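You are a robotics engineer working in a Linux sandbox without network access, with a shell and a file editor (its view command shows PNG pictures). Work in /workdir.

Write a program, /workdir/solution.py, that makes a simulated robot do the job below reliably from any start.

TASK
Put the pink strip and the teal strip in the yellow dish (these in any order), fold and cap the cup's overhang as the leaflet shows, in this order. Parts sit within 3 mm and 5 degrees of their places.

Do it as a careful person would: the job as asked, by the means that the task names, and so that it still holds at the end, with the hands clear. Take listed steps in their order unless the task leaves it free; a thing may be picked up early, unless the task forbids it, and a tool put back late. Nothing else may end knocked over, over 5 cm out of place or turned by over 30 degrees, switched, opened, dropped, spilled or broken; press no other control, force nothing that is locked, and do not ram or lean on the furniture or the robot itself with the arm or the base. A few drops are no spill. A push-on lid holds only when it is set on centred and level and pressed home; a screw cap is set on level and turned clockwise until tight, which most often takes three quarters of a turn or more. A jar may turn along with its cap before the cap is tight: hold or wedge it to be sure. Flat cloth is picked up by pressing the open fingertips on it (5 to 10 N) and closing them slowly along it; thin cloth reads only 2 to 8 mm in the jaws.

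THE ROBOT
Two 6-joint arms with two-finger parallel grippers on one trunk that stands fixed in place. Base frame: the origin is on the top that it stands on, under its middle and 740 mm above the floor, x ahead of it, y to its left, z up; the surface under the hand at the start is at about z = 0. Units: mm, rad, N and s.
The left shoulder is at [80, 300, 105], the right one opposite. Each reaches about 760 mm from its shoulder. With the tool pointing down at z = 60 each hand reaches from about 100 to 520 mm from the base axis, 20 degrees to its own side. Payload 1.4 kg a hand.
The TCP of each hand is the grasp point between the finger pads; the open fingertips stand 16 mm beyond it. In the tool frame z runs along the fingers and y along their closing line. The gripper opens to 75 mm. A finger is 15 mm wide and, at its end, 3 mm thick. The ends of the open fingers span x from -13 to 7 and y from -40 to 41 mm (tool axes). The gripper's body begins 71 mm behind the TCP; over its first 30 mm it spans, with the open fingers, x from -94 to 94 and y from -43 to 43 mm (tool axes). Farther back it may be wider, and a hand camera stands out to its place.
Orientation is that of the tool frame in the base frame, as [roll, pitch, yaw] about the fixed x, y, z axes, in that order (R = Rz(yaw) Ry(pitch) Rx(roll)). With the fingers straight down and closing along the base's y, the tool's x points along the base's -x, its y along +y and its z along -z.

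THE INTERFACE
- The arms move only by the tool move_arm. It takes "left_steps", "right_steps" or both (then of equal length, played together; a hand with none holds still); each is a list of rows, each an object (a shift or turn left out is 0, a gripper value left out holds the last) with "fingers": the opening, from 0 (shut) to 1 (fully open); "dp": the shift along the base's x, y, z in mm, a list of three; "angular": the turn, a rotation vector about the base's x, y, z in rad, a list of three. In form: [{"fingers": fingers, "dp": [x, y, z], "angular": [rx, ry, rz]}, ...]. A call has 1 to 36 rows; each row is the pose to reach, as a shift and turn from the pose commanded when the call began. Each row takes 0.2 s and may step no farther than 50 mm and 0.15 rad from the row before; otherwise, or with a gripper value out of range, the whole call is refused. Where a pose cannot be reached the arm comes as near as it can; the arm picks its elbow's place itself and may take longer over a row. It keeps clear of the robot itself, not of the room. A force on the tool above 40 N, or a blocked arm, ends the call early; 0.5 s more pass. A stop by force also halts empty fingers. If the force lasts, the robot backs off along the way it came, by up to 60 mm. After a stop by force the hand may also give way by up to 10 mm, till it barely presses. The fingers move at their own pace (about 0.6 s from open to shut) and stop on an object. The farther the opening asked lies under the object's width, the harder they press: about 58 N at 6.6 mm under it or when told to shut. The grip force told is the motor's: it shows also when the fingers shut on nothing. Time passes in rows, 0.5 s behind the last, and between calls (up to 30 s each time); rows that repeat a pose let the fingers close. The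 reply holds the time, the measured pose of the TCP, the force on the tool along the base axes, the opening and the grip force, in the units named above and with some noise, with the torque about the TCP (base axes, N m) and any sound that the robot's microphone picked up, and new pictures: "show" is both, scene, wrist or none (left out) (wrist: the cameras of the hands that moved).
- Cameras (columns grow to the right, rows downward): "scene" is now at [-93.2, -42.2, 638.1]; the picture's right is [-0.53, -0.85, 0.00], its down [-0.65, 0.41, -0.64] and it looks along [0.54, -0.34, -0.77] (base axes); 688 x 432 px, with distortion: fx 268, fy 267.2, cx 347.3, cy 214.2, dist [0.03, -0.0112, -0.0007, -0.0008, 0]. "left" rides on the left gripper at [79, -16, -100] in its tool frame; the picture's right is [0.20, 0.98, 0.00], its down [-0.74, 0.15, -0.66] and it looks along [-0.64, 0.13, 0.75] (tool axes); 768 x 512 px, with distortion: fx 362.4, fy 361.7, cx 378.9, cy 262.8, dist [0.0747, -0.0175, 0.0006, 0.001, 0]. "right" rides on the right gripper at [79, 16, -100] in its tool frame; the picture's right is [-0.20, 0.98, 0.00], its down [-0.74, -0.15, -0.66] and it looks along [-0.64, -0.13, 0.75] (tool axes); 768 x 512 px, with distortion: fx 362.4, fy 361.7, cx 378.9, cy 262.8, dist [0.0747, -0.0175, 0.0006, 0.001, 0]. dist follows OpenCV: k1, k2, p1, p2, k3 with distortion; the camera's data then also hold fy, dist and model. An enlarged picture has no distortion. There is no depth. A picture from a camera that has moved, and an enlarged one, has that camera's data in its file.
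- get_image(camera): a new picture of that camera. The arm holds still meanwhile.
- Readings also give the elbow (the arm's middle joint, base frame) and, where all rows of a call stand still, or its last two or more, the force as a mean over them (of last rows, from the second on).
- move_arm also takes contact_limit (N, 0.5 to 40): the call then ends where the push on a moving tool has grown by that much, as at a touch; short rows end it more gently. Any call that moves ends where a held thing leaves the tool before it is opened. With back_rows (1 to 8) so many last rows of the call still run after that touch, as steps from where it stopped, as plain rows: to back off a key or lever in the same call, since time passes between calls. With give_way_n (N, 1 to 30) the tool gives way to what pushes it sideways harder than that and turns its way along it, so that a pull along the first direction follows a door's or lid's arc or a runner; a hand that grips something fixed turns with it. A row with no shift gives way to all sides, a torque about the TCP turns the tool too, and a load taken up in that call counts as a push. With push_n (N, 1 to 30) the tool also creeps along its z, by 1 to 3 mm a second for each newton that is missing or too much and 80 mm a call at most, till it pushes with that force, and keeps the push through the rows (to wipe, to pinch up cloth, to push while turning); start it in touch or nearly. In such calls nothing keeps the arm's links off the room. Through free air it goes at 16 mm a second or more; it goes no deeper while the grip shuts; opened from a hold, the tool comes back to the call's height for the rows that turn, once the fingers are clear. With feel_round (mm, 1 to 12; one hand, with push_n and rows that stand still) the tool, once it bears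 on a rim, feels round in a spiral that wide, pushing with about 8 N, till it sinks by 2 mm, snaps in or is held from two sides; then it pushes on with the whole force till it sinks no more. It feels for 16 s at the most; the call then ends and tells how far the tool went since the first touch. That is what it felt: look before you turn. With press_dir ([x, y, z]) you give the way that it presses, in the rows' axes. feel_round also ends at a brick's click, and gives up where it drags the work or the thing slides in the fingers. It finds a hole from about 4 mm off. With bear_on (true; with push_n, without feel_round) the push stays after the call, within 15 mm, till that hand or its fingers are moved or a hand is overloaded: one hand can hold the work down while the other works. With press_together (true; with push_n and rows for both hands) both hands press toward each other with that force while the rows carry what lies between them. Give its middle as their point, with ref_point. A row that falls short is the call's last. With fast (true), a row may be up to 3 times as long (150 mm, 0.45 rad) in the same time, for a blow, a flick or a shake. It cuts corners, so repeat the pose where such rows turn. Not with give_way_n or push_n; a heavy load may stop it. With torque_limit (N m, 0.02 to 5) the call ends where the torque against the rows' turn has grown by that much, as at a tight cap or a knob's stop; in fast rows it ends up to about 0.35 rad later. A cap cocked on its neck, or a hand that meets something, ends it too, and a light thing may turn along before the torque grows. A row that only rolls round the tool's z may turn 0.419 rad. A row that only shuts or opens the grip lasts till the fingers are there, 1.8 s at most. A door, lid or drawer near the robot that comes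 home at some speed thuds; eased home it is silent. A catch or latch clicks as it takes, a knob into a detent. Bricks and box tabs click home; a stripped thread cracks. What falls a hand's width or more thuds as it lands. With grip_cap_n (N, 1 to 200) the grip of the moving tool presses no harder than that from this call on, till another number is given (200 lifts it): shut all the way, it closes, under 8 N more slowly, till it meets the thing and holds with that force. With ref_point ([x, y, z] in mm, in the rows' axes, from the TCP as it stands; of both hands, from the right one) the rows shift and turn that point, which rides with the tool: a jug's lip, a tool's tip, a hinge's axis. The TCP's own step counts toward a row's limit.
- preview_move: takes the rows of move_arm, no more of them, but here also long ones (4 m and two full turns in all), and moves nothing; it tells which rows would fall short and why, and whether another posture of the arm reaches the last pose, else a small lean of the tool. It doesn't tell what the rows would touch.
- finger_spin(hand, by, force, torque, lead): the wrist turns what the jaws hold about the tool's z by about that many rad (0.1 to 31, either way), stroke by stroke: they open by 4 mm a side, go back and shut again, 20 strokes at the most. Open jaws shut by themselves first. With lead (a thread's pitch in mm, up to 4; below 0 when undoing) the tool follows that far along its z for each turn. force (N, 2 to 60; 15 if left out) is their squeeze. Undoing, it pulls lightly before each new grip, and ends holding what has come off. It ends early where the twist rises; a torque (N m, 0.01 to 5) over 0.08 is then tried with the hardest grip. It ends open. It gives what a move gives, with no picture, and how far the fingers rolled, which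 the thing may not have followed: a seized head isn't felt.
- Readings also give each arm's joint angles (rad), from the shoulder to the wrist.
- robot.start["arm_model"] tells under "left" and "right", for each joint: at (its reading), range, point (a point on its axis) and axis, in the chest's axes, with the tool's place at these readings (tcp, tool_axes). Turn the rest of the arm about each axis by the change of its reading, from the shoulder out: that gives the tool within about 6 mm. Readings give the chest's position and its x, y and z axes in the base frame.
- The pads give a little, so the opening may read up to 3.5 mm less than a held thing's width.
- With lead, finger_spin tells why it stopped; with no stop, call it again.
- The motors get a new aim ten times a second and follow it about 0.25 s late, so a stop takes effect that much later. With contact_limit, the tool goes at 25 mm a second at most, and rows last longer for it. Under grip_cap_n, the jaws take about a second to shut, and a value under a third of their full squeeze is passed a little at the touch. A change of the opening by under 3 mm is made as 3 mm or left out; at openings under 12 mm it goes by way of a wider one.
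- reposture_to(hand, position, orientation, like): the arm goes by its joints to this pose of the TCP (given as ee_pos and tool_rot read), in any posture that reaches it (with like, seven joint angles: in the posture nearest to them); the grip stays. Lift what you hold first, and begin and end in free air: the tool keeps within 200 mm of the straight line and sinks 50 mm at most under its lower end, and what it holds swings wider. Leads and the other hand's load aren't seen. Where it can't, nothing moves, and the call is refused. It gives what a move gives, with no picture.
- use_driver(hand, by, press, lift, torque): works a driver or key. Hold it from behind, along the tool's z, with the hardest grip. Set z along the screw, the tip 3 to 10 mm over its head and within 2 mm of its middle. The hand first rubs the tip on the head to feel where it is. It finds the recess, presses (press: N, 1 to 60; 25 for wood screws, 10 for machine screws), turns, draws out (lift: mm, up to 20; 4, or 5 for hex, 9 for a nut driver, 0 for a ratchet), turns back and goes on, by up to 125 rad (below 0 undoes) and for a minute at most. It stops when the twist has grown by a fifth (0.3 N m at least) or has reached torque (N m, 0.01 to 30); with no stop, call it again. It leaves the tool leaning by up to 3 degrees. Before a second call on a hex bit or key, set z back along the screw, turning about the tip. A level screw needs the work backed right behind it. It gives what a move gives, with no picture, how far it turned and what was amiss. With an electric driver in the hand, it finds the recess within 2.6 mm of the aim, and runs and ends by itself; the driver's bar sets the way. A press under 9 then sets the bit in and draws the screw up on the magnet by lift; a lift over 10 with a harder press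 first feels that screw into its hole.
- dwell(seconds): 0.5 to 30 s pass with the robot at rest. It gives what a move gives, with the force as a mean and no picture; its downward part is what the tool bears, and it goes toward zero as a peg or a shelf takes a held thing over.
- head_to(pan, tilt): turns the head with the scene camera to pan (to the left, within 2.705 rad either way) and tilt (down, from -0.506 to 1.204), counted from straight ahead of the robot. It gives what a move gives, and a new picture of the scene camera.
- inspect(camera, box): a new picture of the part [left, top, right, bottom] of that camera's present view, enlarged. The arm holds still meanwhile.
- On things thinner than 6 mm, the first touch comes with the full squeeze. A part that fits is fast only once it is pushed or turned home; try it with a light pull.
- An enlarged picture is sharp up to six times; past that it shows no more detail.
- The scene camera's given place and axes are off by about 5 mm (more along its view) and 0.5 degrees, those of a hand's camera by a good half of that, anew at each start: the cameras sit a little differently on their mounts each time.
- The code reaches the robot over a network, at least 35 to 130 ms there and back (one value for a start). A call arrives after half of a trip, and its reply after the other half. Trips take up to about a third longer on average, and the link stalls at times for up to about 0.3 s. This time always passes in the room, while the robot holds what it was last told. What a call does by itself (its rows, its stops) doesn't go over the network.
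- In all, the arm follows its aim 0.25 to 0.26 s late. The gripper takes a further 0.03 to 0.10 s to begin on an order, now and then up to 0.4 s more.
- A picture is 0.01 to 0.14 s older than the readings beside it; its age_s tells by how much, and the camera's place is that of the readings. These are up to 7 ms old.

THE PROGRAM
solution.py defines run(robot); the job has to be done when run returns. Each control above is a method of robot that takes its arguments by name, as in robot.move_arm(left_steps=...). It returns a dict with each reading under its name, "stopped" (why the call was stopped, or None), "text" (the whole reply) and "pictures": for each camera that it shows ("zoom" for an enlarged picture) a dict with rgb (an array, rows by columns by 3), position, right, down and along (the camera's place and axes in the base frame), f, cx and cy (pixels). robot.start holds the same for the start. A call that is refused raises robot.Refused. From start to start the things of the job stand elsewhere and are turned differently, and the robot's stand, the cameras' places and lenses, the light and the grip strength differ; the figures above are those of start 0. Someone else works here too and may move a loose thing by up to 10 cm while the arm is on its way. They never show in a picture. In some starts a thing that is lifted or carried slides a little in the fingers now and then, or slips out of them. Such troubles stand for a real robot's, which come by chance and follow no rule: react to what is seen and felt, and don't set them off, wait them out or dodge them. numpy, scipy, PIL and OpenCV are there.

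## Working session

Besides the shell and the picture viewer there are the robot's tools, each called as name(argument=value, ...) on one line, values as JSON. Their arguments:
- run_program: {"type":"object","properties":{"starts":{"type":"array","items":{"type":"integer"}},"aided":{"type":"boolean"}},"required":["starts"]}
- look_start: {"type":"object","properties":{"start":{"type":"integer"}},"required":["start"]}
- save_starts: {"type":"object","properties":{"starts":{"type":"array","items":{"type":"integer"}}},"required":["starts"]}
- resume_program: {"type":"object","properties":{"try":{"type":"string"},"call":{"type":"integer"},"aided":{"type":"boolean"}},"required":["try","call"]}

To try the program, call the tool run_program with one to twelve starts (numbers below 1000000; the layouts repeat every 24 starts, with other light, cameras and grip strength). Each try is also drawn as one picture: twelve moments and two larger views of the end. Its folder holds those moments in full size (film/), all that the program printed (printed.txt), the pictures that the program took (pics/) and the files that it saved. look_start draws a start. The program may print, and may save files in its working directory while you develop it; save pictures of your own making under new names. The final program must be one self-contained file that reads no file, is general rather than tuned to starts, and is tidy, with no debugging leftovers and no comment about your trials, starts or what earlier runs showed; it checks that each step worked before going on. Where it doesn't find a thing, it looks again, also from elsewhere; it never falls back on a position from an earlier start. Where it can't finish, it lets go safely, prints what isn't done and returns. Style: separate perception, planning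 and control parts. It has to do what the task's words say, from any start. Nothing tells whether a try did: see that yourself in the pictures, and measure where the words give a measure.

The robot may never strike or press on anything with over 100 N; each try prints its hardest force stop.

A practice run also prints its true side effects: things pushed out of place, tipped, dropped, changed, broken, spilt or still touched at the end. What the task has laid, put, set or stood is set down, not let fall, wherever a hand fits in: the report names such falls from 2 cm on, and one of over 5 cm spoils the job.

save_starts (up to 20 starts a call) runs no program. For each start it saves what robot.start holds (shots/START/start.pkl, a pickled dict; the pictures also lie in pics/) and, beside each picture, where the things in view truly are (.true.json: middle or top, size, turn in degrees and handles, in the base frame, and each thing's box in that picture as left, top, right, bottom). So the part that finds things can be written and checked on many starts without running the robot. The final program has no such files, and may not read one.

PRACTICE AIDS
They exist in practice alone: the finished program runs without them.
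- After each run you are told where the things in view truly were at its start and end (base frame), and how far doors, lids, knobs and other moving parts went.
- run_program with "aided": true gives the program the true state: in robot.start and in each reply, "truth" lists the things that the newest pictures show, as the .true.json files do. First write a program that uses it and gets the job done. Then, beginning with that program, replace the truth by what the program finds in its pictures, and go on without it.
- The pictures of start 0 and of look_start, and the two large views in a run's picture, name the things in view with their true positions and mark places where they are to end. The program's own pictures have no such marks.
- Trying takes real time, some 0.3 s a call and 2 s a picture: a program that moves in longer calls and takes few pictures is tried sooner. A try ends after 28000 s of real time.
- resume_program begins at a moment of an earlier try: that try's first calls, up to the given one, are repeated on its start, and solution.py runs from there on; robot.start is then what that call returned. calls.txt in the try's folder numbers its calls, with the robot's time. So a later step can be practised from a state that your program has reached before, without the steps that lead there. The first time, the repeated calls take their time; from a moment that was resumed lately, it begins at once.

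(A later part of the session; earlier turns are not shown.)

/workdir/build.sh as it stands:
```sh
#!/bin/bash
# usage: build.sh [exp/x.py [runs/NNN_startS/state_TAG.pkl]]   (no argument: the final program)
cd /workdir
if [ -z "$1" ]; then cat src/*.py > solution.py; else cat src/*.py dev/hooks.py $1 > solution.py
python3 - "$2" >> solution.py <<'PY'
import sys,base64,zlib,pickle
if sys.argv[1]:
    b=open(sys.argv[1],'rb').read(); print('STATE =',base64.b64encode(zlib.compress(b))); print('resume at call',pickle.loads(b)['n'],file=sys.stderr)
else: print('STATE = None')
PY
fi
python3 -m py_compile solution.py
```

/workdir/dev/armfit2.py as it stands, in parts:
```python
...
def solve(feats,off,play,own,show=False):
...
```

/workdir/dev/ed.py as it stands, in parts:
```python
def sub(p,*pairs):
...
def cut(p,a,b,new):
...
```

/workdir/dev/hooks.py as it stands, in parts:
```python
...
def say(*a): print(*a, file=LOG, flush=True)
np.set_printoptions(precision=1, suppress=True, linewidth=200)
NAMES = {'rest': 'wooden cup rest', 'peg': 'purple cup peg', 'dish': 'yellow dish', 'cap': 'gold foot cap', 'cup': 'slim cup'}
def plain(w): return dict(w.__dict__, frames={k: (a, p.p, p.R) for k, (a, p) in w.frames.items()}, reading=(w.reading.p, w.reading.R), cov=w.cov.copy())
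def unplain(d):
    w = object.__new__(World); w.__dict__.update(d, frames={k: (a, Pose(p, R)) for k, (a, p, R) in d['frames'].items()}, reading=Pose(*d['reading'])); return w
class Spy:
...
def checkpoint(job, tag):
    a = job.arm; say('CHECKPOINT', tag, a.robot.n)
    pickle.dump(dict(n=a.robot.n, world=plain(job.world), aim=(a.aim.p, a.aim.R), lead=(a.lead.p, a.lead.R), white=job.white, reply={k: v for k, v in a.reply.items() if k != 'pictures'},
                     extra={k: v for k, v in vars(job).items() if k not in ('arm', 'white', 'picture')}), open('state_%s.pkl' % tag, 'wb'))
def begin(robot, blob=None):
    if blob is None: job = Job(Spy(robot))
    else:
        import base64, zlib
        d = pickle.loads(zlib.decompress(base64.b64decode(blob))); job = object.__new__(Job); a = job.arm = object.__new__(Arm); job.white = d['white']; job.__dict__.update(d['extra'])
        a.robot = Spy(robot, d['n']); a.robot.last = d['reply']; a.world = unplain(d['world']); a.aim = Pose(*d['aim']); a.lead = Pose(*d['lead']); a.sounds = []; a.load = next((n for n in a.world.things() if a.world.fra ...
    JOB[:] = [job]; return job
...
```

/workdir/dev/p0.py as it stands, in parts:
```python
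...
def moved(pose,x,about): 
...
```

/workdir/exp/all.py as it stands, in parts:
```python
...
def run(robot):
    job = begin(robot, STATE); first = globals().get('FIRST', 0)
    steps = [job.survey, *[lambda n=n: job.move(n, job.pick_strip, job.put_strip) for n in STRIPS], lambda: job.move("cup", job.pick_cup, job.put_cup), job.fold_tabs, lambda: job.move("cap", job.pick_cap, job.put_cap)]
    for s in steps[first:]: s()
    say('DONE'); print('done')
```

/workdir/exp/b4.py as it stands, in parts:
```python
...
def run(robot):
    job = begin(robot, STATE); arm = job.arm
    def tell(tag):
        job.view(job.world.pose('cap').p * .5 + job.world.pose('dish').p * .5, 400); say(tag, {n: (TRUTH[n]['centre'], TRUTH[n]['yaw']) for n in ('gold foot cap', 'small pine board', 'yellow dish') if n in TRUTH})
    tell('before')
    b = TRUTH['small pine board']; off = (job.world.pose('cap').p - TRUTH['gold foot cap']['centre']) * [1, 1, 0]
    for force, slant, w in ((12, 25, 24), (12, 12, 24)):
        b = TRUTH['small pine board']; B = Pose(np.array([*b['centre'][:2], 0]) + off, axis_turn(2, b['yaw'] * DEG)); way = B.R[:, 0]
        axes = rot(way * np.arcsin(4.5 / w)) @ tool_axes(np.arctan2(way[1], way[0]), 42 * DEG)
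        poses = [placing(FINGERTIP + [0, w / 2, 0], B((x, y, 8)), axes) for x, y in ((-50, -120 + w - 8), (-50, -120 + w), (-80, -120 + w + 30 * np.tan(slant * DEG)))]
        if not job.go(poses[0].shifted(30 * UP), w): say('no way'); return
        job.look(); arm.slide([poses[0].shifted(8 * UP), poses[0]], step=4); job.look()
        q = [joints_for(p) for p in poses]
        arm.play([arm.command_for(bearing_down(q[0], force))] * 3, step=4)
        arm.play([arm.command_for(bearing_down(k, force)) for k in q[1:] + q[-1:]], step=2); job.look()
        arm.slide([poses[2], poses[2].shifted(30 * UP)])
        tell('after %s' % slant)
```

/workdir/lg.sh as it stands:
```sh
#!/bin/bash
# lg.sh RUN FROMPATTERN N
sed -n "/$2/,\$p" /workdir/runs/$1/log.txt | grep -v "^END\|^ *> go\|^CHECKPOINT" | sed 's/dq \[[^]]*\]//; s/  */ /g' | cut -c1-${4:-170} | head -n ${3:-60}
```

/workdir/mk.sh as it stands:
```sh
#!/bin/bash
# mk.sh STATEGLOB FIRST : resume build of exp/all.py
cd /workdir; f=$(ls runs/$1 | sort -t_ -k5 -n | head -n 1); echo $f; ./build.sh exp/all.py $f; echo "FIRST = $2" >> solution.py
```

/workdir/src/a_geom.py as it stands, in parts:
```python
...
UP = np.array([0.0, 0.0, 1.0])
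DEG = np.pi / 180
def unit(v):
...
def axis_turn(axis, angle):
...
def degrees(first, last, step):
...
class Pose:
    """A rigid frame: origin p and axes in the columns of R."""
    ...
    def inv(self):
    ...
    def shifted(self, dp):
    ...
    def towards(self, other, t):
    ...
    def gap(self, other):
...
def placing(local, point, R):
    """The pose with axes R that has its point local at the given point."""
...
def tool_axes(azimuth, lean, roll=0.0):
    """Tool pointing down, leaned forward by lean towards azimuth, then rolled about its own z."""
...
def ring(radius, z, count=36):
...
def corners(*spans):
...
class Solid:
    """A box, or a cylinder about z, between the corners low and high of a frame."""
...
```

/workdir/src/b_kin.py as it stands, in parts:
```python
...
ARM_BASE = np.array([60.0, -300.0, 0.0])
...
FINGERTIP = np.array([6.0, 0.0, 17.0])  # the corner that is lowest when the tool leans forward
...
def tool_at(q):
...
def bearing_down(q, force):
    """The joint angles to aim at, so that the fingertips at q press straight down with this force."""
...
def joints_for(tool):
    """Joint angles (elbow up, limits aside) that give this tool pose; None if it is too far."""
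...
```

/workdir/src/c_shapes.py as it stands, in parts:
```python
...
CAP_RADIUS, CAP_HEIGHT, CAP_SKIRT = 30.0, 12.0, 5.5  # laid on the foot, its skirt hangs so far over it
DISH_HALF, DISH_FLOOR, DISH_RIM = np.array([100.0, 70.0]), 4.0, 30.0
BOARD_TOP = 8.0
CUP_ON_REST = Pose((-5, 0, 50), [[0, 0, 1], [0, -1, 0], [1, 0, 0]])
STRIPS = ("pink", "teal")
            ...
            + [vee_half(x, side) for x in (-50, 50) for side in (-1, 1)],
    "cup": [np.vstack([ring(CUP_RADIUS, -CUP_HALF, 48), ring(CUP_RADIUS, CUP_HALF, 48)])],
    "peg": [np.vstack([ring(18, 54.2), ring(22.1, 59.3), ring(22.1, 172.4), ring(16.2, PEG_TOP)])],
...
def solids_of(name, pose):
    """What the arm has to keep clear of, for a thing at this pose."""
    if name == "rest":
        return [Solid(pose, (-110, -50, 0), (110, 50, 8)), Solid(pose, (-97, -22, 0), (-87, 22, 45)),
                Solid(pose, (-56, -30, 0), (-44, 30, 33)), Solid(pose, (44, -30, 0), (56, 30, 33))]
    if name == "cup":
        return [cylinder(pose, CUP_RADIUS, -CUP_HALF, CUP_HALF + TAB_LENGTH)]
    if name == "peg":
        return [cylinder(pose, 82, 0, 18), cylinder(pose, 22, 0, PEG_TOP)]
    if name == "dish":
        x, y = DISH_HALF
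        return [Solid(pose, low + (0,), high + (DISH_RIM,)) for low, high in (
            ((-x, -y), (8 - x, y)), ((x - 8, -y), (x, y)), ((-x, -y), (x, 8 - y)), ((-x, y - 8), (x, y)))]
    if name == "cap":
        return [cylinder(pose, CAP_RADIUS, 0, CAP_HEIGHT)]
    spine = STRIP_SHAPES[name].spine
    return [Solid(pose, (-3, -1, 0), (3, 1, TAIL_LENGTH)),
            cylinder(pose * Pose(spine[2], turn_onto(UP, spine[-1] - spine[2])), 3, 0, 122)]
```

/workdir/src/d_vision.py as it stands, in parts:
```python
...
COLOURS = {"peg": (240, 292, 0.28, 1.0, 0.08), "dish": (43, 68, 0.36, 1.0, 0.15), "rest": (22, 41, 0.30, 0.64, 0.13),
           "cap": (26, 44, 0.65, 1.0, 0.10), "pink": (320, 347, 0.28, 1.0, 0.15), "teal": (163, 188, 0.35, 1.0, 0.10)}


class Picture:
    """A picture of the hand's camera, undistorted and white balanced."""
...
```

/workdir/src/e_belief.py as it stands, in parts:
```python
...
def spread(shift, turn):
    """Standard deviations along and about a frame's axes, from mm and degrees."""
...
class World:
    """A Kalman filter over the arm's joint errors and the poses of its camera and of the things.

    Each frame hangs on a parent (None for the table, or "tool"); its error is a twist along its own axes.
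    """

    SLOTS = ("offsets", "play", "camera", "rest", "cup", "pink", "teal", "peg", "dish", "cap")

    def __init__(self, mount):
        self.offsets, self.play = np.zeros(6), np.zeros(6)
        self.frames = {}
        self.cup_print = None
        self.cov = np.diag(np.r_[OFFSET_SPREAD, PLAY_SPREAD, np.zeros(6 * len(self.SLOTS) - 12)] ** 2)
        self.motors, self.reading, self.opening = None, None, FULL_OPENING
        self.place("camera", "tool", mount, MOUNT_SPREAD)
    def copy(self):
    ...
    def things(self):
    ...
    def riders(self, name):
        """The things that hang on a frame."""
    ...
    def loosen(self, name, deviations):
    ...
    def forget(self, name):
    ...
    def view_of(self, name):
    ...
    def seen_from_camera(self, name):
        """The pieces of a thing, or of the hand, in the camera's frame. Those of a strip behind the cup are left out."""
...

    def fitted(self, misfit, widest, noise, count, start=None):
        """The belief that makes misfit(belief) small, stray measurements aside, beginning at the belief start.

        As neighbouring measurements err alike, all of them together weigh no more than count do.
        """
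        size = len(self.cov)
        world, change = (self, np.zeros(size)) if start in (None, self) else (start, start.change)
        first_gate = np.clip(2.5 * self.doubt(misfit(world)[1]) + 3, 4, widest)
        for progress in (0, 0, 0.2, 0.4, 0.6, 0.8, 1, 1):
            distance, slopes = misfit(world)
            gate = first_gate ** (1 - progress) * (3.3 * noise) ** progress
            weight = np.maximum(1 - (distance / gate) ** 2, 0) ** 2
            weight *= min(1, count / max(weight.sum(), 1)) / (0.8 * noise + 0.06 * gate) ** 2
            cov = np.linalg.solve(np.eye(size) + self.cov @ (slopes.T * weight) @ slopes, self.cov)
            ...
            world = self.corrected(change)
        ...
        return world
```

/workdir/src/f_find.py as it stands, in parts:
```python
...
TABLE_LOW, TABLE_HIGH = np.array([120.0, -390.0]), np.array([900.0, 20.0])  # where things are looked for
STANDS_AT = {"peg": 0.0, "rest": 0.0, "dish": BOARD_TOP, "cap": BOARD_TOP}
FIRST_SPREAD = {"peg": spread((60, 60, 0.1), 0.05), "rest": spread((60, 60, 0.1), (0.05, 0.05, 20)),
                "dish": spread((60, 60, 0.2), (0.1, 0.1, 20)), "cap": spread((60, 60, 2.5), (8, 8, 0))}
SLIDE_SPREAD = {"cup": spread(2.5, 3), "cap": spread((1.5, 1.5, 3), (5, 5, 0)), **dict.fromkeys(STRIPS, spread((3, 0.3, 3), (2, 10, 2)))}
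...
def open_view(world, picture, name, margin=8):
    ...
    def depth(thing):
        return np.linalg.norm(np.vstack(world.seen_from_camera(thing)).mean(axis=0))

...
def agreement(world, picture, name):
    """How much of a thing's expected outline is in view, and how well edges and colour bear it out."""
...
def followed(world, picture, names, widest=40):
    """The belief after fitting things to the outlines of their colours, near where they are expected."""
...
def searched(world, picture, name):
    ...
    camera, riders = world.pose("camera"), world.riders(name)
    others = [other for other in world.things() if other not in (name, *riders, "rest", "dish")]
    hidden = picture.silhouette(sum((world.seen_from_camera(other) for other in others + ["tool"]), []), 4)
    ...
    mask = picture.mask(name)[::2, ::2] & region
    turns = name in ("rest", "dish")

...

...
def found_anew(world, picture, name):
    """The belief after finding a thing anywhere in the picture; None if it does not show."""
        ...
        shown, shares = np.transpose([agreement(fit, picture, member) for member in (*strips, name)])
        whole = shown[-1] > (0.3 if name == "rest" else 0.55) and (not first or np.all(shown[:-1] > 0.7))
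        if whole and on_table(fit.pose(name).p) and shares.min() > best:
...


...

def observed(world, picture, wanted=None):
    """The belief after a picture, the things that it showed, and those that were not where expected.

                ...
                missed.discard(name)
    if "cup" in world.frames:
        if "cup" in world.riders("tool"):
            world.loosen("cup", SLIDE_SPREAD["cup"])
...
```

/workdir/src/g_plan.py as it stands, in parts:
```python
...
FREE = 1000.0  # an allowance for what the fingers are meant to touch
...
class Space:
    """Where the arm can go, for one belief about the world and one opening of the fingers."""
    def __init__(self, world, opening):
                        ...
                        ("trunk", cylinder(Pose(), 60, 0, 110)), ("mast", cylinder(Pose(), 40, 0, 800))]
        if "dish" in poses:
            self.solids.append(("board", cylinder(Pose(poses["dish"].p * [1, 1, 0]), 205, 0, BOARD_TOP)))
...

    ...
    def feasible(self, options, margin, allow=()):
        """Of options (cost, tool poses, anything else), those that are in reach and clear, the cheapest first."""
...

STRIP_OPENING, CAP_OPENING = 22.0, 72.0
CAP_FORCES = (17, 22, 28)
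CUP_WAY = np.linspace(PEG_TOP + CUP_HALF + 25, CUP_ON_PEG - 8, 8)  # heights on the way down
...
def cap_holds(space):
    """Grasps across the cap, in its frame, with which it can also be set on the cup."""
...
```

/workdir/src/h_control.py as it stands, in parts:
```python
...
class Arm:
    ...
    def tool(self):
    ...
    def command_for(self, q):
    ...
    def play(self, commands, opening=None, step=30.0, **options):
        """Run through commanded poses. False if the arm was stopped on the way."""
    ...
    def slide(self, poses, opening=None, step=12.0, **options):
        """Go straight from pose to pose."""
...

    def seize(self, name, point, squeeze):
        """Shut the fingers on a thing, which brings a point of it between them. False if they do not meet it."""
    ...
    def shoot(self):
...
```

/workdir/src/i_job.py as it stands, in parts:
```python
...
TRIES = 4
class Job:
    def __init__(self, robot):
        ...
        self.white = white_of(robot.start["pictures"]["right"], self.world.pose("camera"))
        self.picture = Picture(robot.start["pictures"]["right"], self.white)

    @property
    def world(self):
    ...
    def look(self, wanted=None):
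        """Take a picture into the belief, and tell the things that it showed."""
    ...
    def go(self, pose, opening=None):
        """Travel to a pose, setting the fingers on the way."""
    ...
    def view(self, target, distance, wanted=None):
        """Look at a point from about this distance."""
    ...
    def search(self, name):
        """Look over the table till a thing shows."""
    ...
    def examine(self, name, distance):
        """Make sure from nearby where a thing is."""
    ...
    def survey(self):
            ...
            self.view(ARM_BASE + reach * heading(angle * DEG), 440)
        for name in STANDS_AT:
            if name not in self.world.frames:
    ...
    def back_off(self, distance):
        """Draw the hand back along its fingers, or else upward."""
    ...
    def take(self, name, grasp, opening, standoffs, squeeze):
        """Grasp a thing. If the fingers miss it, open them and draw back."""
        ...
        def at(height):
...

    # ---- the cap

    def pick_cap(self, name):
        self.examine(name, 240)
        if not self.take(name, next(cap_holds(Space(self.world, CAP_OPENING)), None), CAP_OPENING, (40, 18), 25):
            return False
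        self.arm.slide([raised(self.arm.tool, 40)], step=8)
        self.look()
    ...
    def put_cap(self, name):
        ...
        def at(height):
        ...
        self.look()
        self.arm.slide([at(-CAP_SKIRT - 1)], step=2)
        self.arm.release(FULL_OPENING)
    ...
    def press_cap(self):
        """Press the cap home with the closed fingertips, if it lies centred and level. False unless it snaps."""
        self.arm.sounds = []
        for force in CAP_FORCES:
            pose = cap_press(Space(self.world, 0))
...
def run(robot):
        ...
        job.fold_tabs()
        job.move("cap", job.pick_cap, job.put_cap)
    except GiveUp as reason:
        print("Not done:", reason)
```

```bash
cd /workdir && ./lg.sh 033_start9 "before" 40 220 | grep -v pic
```

```text
before {'gold foot cap': ([804.0, -291.0, 14.0], -38.0), 'small pine board': ([738.0, -174.0, 4.0], -5.0), 'yellow dish': ([742.0, -128.0, 23.0], -5.0)}
 #16 t36 r16 p [ 672.7 -287.3 52.6] w 22.3/0 F [-6. -1. -1.] off [-0.4 0.9 0.7] 
 #18 t39 r10 p [ 673.1 -286.6 20.7] w 22.3/0 F [0. 0. 0.] off [-0.2 0.5 0.8] 
 #20 t44 r17 p [ 667.3 -287.7 13.9] w 22.6/1 F [ 3. 0. 13.] off [38.6 3. 32.1] 
 #21 t49 r22 p [ 645.8 -273.9 14.7] w 22.6/1 F [ 8. -3. 10.] off [46. -5.7 32.2] 
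 #23 t52 r9 p [ 642.7 -263.8 43. ] w 22.3/0 F [-2. 0. -2.] off [ 0.2 -1.6 -1.2] 
 #24 t56 r16 p [ 590.3 -239.6 206.4] w 22.3/0 F [ 3. -0. 1.] off [ 0.1 -1.1 -0.4] 
after 25 {'gold foot cap': ([798.0, -287.0, 14.0], -40.0), 'small pine board': ([735.0, -168.0, 4.0], -7.0), 'yellow dish': ([741.0, -122.0, 23.0], -7.0)}
 #26 t60 r16 p [ 664.1 -276.8 56.3] w 22.3/0 F [-4. 1. -1.] off [-0.3 -0.1 0.8] 
 #28 t64 r10 p [ 663.1 -275.5 20.9] w 22.3/0 F [-6. -0. 0.] off [-0.2 1.1 0.2] 
 #30 t68 r17 p [ 656.4 -277.6 13.6] w 22.6/2 F [-1. 0. 13.] off [38.5 2.8 30.5] 
 #31 t73 r21 p [ 635.5 -267.3 14.7] w 22.5/0 F [ 7. -2. 9.] off [46.3 -2.8 31.1] 
 #33 t76 r9 p [ 633.7 -260.2 43.3] w 22.3/0 F [ 1. -0. -3.] off [ 0.8 -1.4 -1.6] 
 #34 t80 r16 p [ 588.3 -235.8 206. ] w 22.3/0 F [ 3. -0. 1.] off [ 0.5 -0.1 -1.4] 
after 12 {'gold foot cap': ([795.0, -286.0, 14.0], -40.0), 'small pine board': ([734.0, -166.0, 4.0], -8.0), 'yellow dish': ([740.0, -121.0, 23.0], -7.0)}
```

```bash
cd /workdir && python3 - <<'E'
s=open('exp/b4.py').read()
s=s.replace("((12, 25, 24), (12, 12, 24))","((14, 18, 24),)").replace("((-50, -120 + w - 8), (-50, -120 + w), (-80, -120 + w + 30 * np.tan(slant * DEG)))","((-45, -120 + w - 6), (-45, -120 + w + 12), (-95, -120 + w + 12 + 50 * np.tan(slant * DEG)))")
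s=s.replace("        arm.play([arm.command_for(bearing_down(k, force)) for k in q[1:] + q[-1:]], step=2); job.look()\n","""        for p in [poses[1]] + [poses[1].towards(poses[2], t) for t in (.25, .5, .75, 1)]:
            arm.play([arm.command_for(bearing_down(joints_for(p), force))] * 2, step=2); arm.shoot(); say({n: (TRUTH[n]['centre'], TRUTH[n]['yaw']) for n in ('gold foot cap', 'small pine board')})
""")
open('exp/b4.py','w').write(s)
E
./build.sh exp/b4.py runs/028_start9/state_b.pkl
```

```text
resume at call 13
```

resume_program(try="028_start9", call=13, aided=true)

```text
start 9: the program ran to its end; ended at 63 s after 20 calls; force stops 0; side effects: none; picture: runs/034_start9/film.png
truly, at the start (base frame, mm): pink strip middle [217.0, -169.0, 84.0], turned -8.0 degrees; dish top [742.0, -128.0, 12.0], turned -5.0 degrees; teal strip middle [226.0, -138.0, 82.0], turned -175.0 degrees; purple cup peg middle [477.0, -128.0, 91.0], turned -64.0 degrees; slim cup middle [215.0, -156.0, 50.0], turned -91.0 degrees; gold foot cap middle [804.0, -291.0, 14.0], turned -38.0 degrees; fifth vinyl tab middle [302.0, -167.0, 73.0], turned to -4.0 degrees (shut 90.0, open 0.0); fourth vinyl tab middle [303.0, -148.0, 73.0], turned to -4.0 degrees (shut 90.0, open 0.0); eighth vinyl tab middle [302.0, -167.0, 27.0], turned to -4.0 degrees (shut 90.0, open 0.0); first vinyl tab middle [303.0, -148.0, 27.0], turned to -4.0 degrees (shut 90.0, open 0.0); leaflet middle [530.0, 131.0, 133.0], turned -1.0 degrees; wooden cup rest middle [220.0, -156.0, 23.0], turned -1.0 degrees; small pine board middle [738.0, -174.0, 4.0], turned -5.0 degrees; yellow dish middle [742.0, -128.0, 23.0], turned -5.0 degrees
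truly, at the end (base frame, mm): pink strip middle [217.0, -169.0, 84.0], turned -8.0 degrees; dish top [727.0, -112.0, 12.0], turned -10.0 degrees; teal strip middle [226.0, -138.0, 82.0], turned -175.0 degrees; purple cup peg middle [477.0, -128.0, 91.0], turned -64.0 degrees; slim cup middle [215.0, -156.0, 50.0], turned -91.0 degrees; gold foot cap middle [776.0, -279.0, 14.0], turned -42.0 degrees; leaflet middle [530.0, 131.0, 133.0], turned -1.0 degrees; small pine board middle [719.0, -157.0, 4.0], turned -10.0 degrees; yellow dish middle [727.0, -112.0, 23.0], turned -10.0 degrees; fifth vinyl tab middle [302.0, -167.0, 73.0], turned to -4.0 degrees (shut 90.0, open 0.0); fourth vinyl tab middle [303.0, -148.0, 73.0], turned to -4.0 degrees (shut 90.0, open 0.0); eighth vinyl tab middle [302.0, -167.0, 27.0], turned to -4.0 degrees (shut 90.0, open 0.0); first vinyl tab middle [303.0, -148.0, 27.0], turned to -4.0 degrees (shut 90.0, open 0.0); wooden cup rest middle [220.0, -156.0, 23.0], turned -1.0 degrees
truly, parts that move: fifth vinyl tab turns from 90 (shut) to 0 (open) degrees: -4 at the start, -4 to -4 on the way, -4 at the end; fourth vinyl tab turns from 90 (shut) to 0 (open) degrees: -4 at the start, -4 to -4 on the way, -4 at the end; eighth vinyl tab turns from 90 (shut) to 0 (open) degrees: -4 at the start, -4 to -4 on the way, -4 at the end; first vinyl tab turns from 90 (shut) to 0 (open) degrees: -4 at the start, -4 to -4 on the way, -4 at the end
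```

```bash
cd /workdir && ./lg.sh 034_start9 "before" 40 220 | grep -v pic
```

```text
before {'gold foot cap': ([804.0, -291.0, 14.0], -38.0), 'small pine board': ([738.0, -174.0, 4.0], -5.0), 'yellow dish': ([742.0, -128.0, 23.0], -5.0)}
 #16 t36 r16 p [ 678.5 -286.2 51.6] w 22.3/0 F [-6. -1. -1.] off [-0.2 0.6 0.5] 
 #18 t39 r10 p [ 678. -284.9 21.3] w 22.3/0 F [-1. 0. 0.] off [-0.7 0.5 1.3] 
 #20 t44 r20 p [ 672. -285.7 12.9] w 22.6/2 F [-0. 0. 14.] off [45.9 4.3 36.6] 
 #21 t47 r10 p [ 671.5 -281.4 12.9] w 22.2/0 F [-4. -4. 18.] off [44. -7.8 36.7] 
{'gold foot cap': ([804.0, -291.0, 14.0], -38.0), 'small pine board': ([738.0, -174.0, 4.0], -5.0)}
 #23 t49 r8 p [ 668. -278.6 13.5] w 22.3/0 F [ 4. -4. 13.] off [53. -9.6 36.8] 
{'gold foot cap': ([804.0, -291.0, 14.0], -38.0), 'small pine board': ([738.0, -174.0, 4.0], -5.0)}
 #25 t52 r8 p [ 657.2 -272.3 13.7] w 22.6/2 F [ 6. -4. 12.] off [54.6 -7.7 36.4] 
{'gold foot cap': ([799.0, -289.0, 14.0], -38.0), 'small pine board': ([734.0, -172.0, 4.0], -6.0)}
 #27 t54 r8 p [ 644.8 -266.1 14. ] w 22.6/2 F [ 8. -3. 10.] off [54.5 -6.1 36.2] 
{'gold foot cap': ([789.0, -286.0, 14.0], -40.0), 'small pine board': ([726.0, -167.0, 4.0], -7.0)}
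 #29 t56 r8 p [ 631.2 -259.8 13.7] w 22.6/2 F [ 5. -2. 13.] off [53.3 -4.3 35.5] 
{'gold foot cap': ([779.0, -283.0, 14.0], -41.0), 'small pine board': ([719.0, -163.0, 4.0], -8.0)}
 #31 t59 r10 p [ 632.3 -249.6 48.6] w 22.3/0 F [-0. -1. -2.] off [ 0.2 -1. -1.5] 
 #32 t63 r16 p [ 592.4 -240.3 208.7] w 22.3/0 F [-1. 0. -1.] off [ 1.2 -0.3 -1.9] 
after 18 {'gold foot cap': ([776.0, -279.0, 14.0], -42.0), 'small pine board': ([719.0, -157.0, 4.0], -10.0), 'yellow dish': ([727.0, -112.0, 23.0], -10.0)}
```

```bash
cd /workdir && export PYTHONPATH=$PYTHONPATH:dev; cp -r src exp/src_ctx6a; python3 - <<'E'
from ed import *
sub('src/c_shapes.py',('BOARD_TOP = 8.0','BOARD_HALF, BOARD_TOP = np.array([105.0, 120.0]), 8.0'),
('''    "cup": [np.vstack([ring(CUP''','''    "board": [corners(*np.outer(BOARD_HALF, (-1, 1)), (0, BOARD_TOP))],
    "cup": [np.vstack([ring(CUP'''),
('''    if name == "cap":
        return [cyl''','''    if name == "board":
        return [Solid(pose, (*-BOARD_HALF, 0), (*BOARD_HALF, BOARD_TOP))]
    if name == "cap":
        return [cyl'''))
sub('src/d_vision.py',('''           "cap": (26''','''           "board": (22, 41, 0.25, 0.68, 0.13), "cap": (26'''),(' "teal": (163','\n           "teal": (163'))
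sub('src/e_belief.py',('"dish", "cap")','"dish", "cap", "board")'),
('''    def fitted(self''','''    def surprise(self, other, name):
        """By how many standard deviations another belief has a thing elsewhere, as seen from the camera."""
        place = self.pose(name).p
        shift = self.pose("camera")(other.view_of(name).p) - place
        slopes = self.slopes(name, np.tile(place, (3, 1)), np.eye(3))
        return np.sqrt(shift @ np.linalg.solve(slopes @ self.cov @ slopes.T + np.eye(3), shift))

    def fitted(self'''))
sub('src/f_find.py',('"cap": BOARD_TOP}','"cap": BOARD_TOP, "board": 0.0}'),
('''FIRST_SPREAD = {"peg": spread((60, 60, 0.1), 0.05), "rest": spread((60, 60, 0.1), (0.05, 0.05, 20)),
                "dish": spread((60, 60, 0.2), (0.1, 0.1, 20)), "cap": spread((60, 60, 2.5), (8, 8, 0))}''',
'''FIRST_SPREAD = {"peg": spread((60, 60, 0.1), 0.05), "cap": spread((60, 60, 2.5), (8, 8, 0)),
                **dict.fromkeys(("rest", "dish", "board"), spread((60, 60, 0.1), (0.05, 0.05, 20)))}'''),
('''        return np.linalg.norm(np.vstack(world.seen_from_camera(thing)).mean(axis=0))''',
'''        return np.inf if thing == "board" else np.linalg.norm(np.vstack(world.seen_from_camera(thing)).mean(axis=0))'''),
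('''    others = [other for other in world.things() if other not in (name, *riders, "rest", "dish")]''',
'''    beneath = () if name == "board" else ("rest", "dish", "board")
    others = [other for other in world.things() if other not in (name, *riders, *beneath)]'''),
('turns = name in ("rest", "dish")','turns = FIRST_SPREAD[name][5] > 10 * DEG'),
('''shown[-1] > (0.3 if name == "rest" else 0.55)''','''shown[-1] > (0.3 if name in ("rest", "board") else 0.55)'''))
cut('src/f_find.py','def observed','''    if "cup" in world.frames:
        if "cup" in''','''def tracked(world, picture, name):
    """The belief after fitting a thing near where it is expected. Where that goes badly, it may have slid or been moved."""
    fit, held = followed(world, picture, [name]), name in world.riders("tool")
    shown, share = agreement(fit, picture, name)
    strained = world.surprise(fit, name) > 4
    if (share < 0.85 or strained) and (held or name in STANDS_AT and shown > 0.3):
        loose = world.copy()
        loose.loosen(name, SLIDE_SPREAD[name] if held or world.frames[name][0] else FIRST_SPREAD[name] / 3)
        loose = followed(loose, picture, [name])
        if agreement(loose, picture, name)[1] > (share - 0.02 if strained else max(share + 0.08, 0.85)):
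            return loose
    return fit


def observed(world, picture, wanted=None):
    """The belief after a picture, the things that it showed, and those that were not where expected.

    The wanted thing goes first. It, and things that are unknown or missing, are searched in the whole picture.
    """
    seen, missed = set(), set()
    for name in dict.fromkeys([wanted] * (wanted in COLOURS) + ["peg", "dish", "rest", "cap", *STRIPS]):
        if name in world.frames and agreement(world, picture, name)[0] > (0.35 if name == "dish" else 0.15):
            fit = tracked(world, picture, name)
            shown, share = agreement(fit, picture, name)
            if share > 0.65:
                world = fit
                seen.add(name)
            elif shown > (0.22 if name == "rest" else 0.4):
                missed.add(name)
        sought = name in missed or name not in world.frames or name == wanted and name not in seen
        if sought and name in STANDS_AT and name not in world.riders("tool"):
            fit = found_anew(world, picture, name)
            if fit is not None:
                world = fit
                seen.add(name)
                missed.discard(name)
''')
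sub('src/g_plan.py',('if "dish" in poses:','if "dish" in poses and "board" not in poses:'))
open('src/g_plan.py','a').write('''

def board_axes(space, local, points, tilt, force):
    """Tool poses along the board's length, as upright as they can be, with a place on the fingers at points of the board."""
    board, options = space.world.pose("board"), []
    for lean in degrees(35, 55, 2.5):
        axes = board.R @ axis_turn(0, tilt) @ tool_axes(0, lean)
        poses = [placing(local, board(point), axes) for point in points]
        joints = [joints_for(pose) for pose in poses]
        if all(q is not None and space.joints(tool_at(bearing_down(q, force))) is not None for q in joints):
            options.append((lean, [poses[0].shifted(30 * UP), *poses]))
    return next((poses for _, poses in space.feasible(options, 3, {"board": FREE, "table": FREE})), None)


def board_pull(space, distance):
    """The way on which one fingertip lies on the board while the other finger is led against its right edge and back."""
    edge = np.array([-55, BOARD_OPENING - BOARD_HALF[1], BOARD_TOP])
    points = edge + [[0, -7, 0], [0, 10, 0], [-distance, 10 + 0.3 * distance, 0]]
    return board_axes(space, FINGERTIP + [0, BOARD_OPENING / 2, 0], points, 4.5 / BOARD_OPENING, BOARD_FORCE)


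def board_push(space, home):
    """The way on which the closed fingertips push the board by its near edge back to the pose home."""
    spot = np.array([-BOARD_HALF[0], -90, 2])
    return board_axes(space, FINGERTIP, [spot - [12, 0, 0], spot, space.world.pose("board").inv()(home(spot))], 0, 0)
''')
sub('src/g_plan.py',('STRIP_OPENING, CAP_OPENING = 22.0, 72.0\nCAP_FORCES = (17, 22, 28)','STRIP_OPENING, CAP_OPENING, BOARD_OPENING = 22.0, 72.0, 24.0\nCAP_FORCES, BOARD_FORCE = (17, 22, 28), 14\nCAP_RANGE = 680  # so far from the arm\'s base the cap is in easy reach'))
sub('src/h_control.py',('''    def seize(''','''    def drag(self, poses, force):
        """Press down with the fingertips and go from pose to pose, then rise from where they have come to."""
        self.play([self.command_for(bearing_down(joints_for(pose), force)) for pose in poses + poses[-1:]], step=2.5)
        self.slide([self.tool.shifted(35 * UP)], step=6)

    def seize('''))
sub('src/i_job.py',('for name in STANDS_AT:','for name in ("peg", "rest", "dish", "cap"):'),
('''        self.picture = Picture(robot.start["pictures"]["right"], self.white)
''','''        self.picture = Picture(robot.start["pictures"]["right"], self.white)
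        self.board_home = None
'''),
('''    # ---- the cap

    def pick_cap(self, name):
        self.examine(name, 240)
        if not self.take(name, next(cap_holds(Space(self.world, CAP_OPENING)), None), CAP_OPENING, (40, 18), 25):
            return False
''','''    # ---- the board

    def find_board(self):
        """Find the board, which lies under the dish."""
        if "board" not in self.view(self.world.pose("dish")((-20, -70, 0)), 400, "board"):
            self.search("board")

    def come_to_board(self, plan, opening):
        """Bring the fingers down at the board, and tell the rest of the way that plan(space) gives."""
        way = plan(Space(self.world, opening))
        if way is None or not self.go(way[0], opening):
            return None
        self.look("board")
        way = plan(Space(self.world, opening))
        return way[1:] if way and self.arm.slide([way[1].shifted(8 * UP), way[1]], step=4) else None

    def draw_board(self, distance):
        """Draw the board nearer, and with it the cap."""
        self.find_board()
        self.board_home = self.board_home or self.world.pose("board")
        way = self.come_to_board(lambda space: board_pull(space, 15 + 1.2 * distance), BOARD_OPENING)
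        if way:
            self.arm.drag(way, BOARD_FORCE)
            for name, share in (("cap", 1), ("dish", 0.6)):
                pose = self.world.pose(name)
                self.world.place(name, None, pose.shifted(share * distance * unit(way[-1].p - way[-2].p)), FIRST_SPREAD[name] / 3)
        self.world.forget("board")

    def return_board(self):
        """Push the board back to where it was."""
        for _ in range(TRIES if self.board_home else 0):
            self.find_board()
            if self.world.pose("board").gap(self.board_home)[0] < 25:
                return
            way = self.come_to_board(lambda space: board_push(space, self.board_home), 0)
            if way:
                self.arm.slide(way, step=4)
                self.back_off(40)
                self.world.loosen("dish", FIRST_SPREAD["dish"] / 3)
            self.world.forget("board")

    # ---- the cap

    def pick_cap(self, name):
        self.examine(name, 240)
        grasp = next(cap_holds(Space(self.world, CAP_OPENING)), None)
        if grasp is None:
            self.draw_board(np.clip(np.linalg.norm(self.world.pose(name).p - ARM_BASE) - CAP_RANGE, 10, 60))
        if not self.take(name, grasp, CAP_OPENING, (40, 18), 25):
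            return False
'''),
('''        self.arm.slide([at(-CAP_SKIRT - 1)], step=2)''','''        self.arm.sounds = []
        self.arm.slide([at(-CAP_SKIRT - 1)], step=2)'''),
('''        self.arm.sounds = []
        for force''','''        for force'''),
('''job.put_cap)
''','''job.put_cap)
        job.return_board()
'''))
sub('exp/all.py',('job.put_cap)]','job.put_cap), job.return_board]'))
pad="w.cov = np.pad(w.cov, (0, 6 * len(World.SLOTS) - len(w.cov))); return w"
sub('dev/hooks.py',("reading=Pose(*d['reading'])); return w","reading=Pose(*d['reading'])); "+pad),("'cup': 'slim cup'}","'cup': 'slim cup', 'board': 'small pine board'}"),
("extra={k: v for k, v in vars(job).items() if k not in ('arm', 'white', 'picture')})","extra={k: (v.p, v.R) if isinstance(v, Pose) else v for k, v in vars(job).items() if k not in ('arm', 'white', 'picture')})"),
("job.__dict__.update(d['extra'])","job.board_home = None; job.__dict__.update(d['extra']); job.board_home = job.board_home and Pose(*job.board_home)"))
sub('dev/show.py',("reading=Pose(*d['reading'])); return w","reading=Pose(*d['reading'])); "+pad))
E
cat dev/pe.py | head -30; python3 dev/redo.py 031_start9 0 5;  python3 dev/redo.py 034_start9 0 12
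```

```text
import sys; sys.path.insert(0,'/workdir/dev')
from load import *
g=G(); globals().update(g)
np.set_printoptions(precision=1, suppress=True, linewidth=200)
NAMES={'rest':'wooden cup rest','peg':'purple cup peg','dish':'yellow dish','cap':'gold foot cap','cup':'slim cup'}
def world0(s):
    sh=s['shot']; axes=Rotation.from_matrix(np.array([sh['right'],sh['down'],sh['along']]).T).as_matrix()
    w=World(reading_of(s['reply']).inv()*Pose(sh['position'],axes)); feed(w,s); return w
def feed(w,s):
    r=s['reply']; w.follow(np.array(r['right_joint angles'])[[0,1,3,4,5,6]],reading_of(r),r['right_gripper_width'])
def draw(w,pic,names=None,k=1):
    im=np.clip(pic.rgb,0,255).astype(np.uint8).copy()
    if k!=1: im=cv2.resize(im,None,fx=k,fy=k,interpolation=cv2.INTER_CUBIC)
    for n in names or ['tool']+w.things():
        ps=w.seen_from_camera(n); m=np.zeros(im.shape[:2],np.uint8)
        for p in ps:
            if p[:,2].max()>10: cv2.fillConvexPoly(m,cv2.convexHull((((pic.pixels(p)+.5)*k-.5)*8).astype(np.int32)),1,shift=3)
        cv2.drawContours(im,cv2.findContours(m,cv2.RETR_LIST,cv2.CHAIN_APPROX_NONE)[0],-1,(255,0,0) if n in('tool','teal') else (0,255,0) if n!='cup' else (0,0,255),1)
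    return im
1  dish(1.5,0.3|58,100) cap(1.4,0.3|34,100)z7.2 t1.0
2  dish(4.5,0.1|39,94) cap(4.3,0.7|99,100)z7.5 t0.4
3  dish(19.6,0.6|56,100) cap(1.7,0.2|53,100)z7.5 t0.4
4  cap(1.4,0.4|64,100)z7.5 t0.2
5  dish(26.0,4.7|46,100) cap(17.8,1.5|61,100)z7.6 t0.3
1  dish(1.6,0.3|59,100) cap(1.8,0.3|38,100)z7.2 t1.1
2  cap(2.6,0.5|71,100)z7.2 t0.8
3  cap(0.8,0.3|51,100)z7.1 t0.8
9  dish(20.9,5.2|48,100) cap(30.8,0.2|61,100)z6.6 t0.8
```

```bash
cd /workdir && ls && wc -l src/*.py && cat build.sh && cat exp/all.py && cat mk.sh && cat lg.sh
```

```text
__pycache__
build.sh
dev
exp
lg.sh
mk.sh
pics
runs
shots
solution.py
src
start0
view
  123 src/a_geom.py
  106 src/b_kin.py
   87 src/c_shapes.py
  106 src/d_vision.py
  181 src/e_belief.py
  350 src/f_find.py
  293 src/g_plan.py
  150 src/h_control.py
  318 src/i_job.py
 1714 total
#!/bin/bash
# usage: build.sh [exp/x.py [runs/NNN_startS/state_TAG.pkl]]   (no argument: the final program)
cd /workdir
if [ -z "$1" ]; then cat src/*.py > solution.py; else cat src/*.py dev/hooks.py $1 > solution.py
python3 - "$2" >> solution.py <<'PY'
import sys,base64,zlib,pickle
if sys.argv[1]:
    b=open(sys.argv[1],'rb').read(); print('STATE =',base64.b64encode(zlib.compress(b))); print('resume at call',pickle.loads(b)['n'],file=sys.stderr)
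else: print('STATE = None')
PY
fi
python3 -m py_compile solution.py
@guarded
def run(robot):
    job = begin(robot, STATE); first = globals().get('FIRST', 0)
    steps = [job.survey, *[lambda n=n: job.move(n, job.pick_strip, job.put_strip) for n in STRIPS], lambda: job.move("cup", job.pick_cup, job.put_cup), job.fold_tabs, lambda: job.move("cap", job.pick_cap, job.put_cap), job.return_board]
    for s in steps[first:]: s()
    say('DONE'); print('done')
#!/bin/bash
# mk.sh STATEGLOB FIRST : resume build of exp/all.py
cd /workdir; f=$(ls runs/$1 | sort -t_ -k5 -n | head -n 1); echo $f; ./build.sh exp/all.py $f; echo "FIRST = $2" >> solution.py
#!/bin/bash
# lg.sh RUN FROMPATTERN N
sed -n "/$2/,\$p" /workdir/runs/$1/log.txt | grep -v "^END\|^ *> go\|^CHECKPOINT" | sed 's/dq \[[^]]*\]//; s/  */ /g' | cut -c1-${4:-170} | head -n ${3:-60}
```

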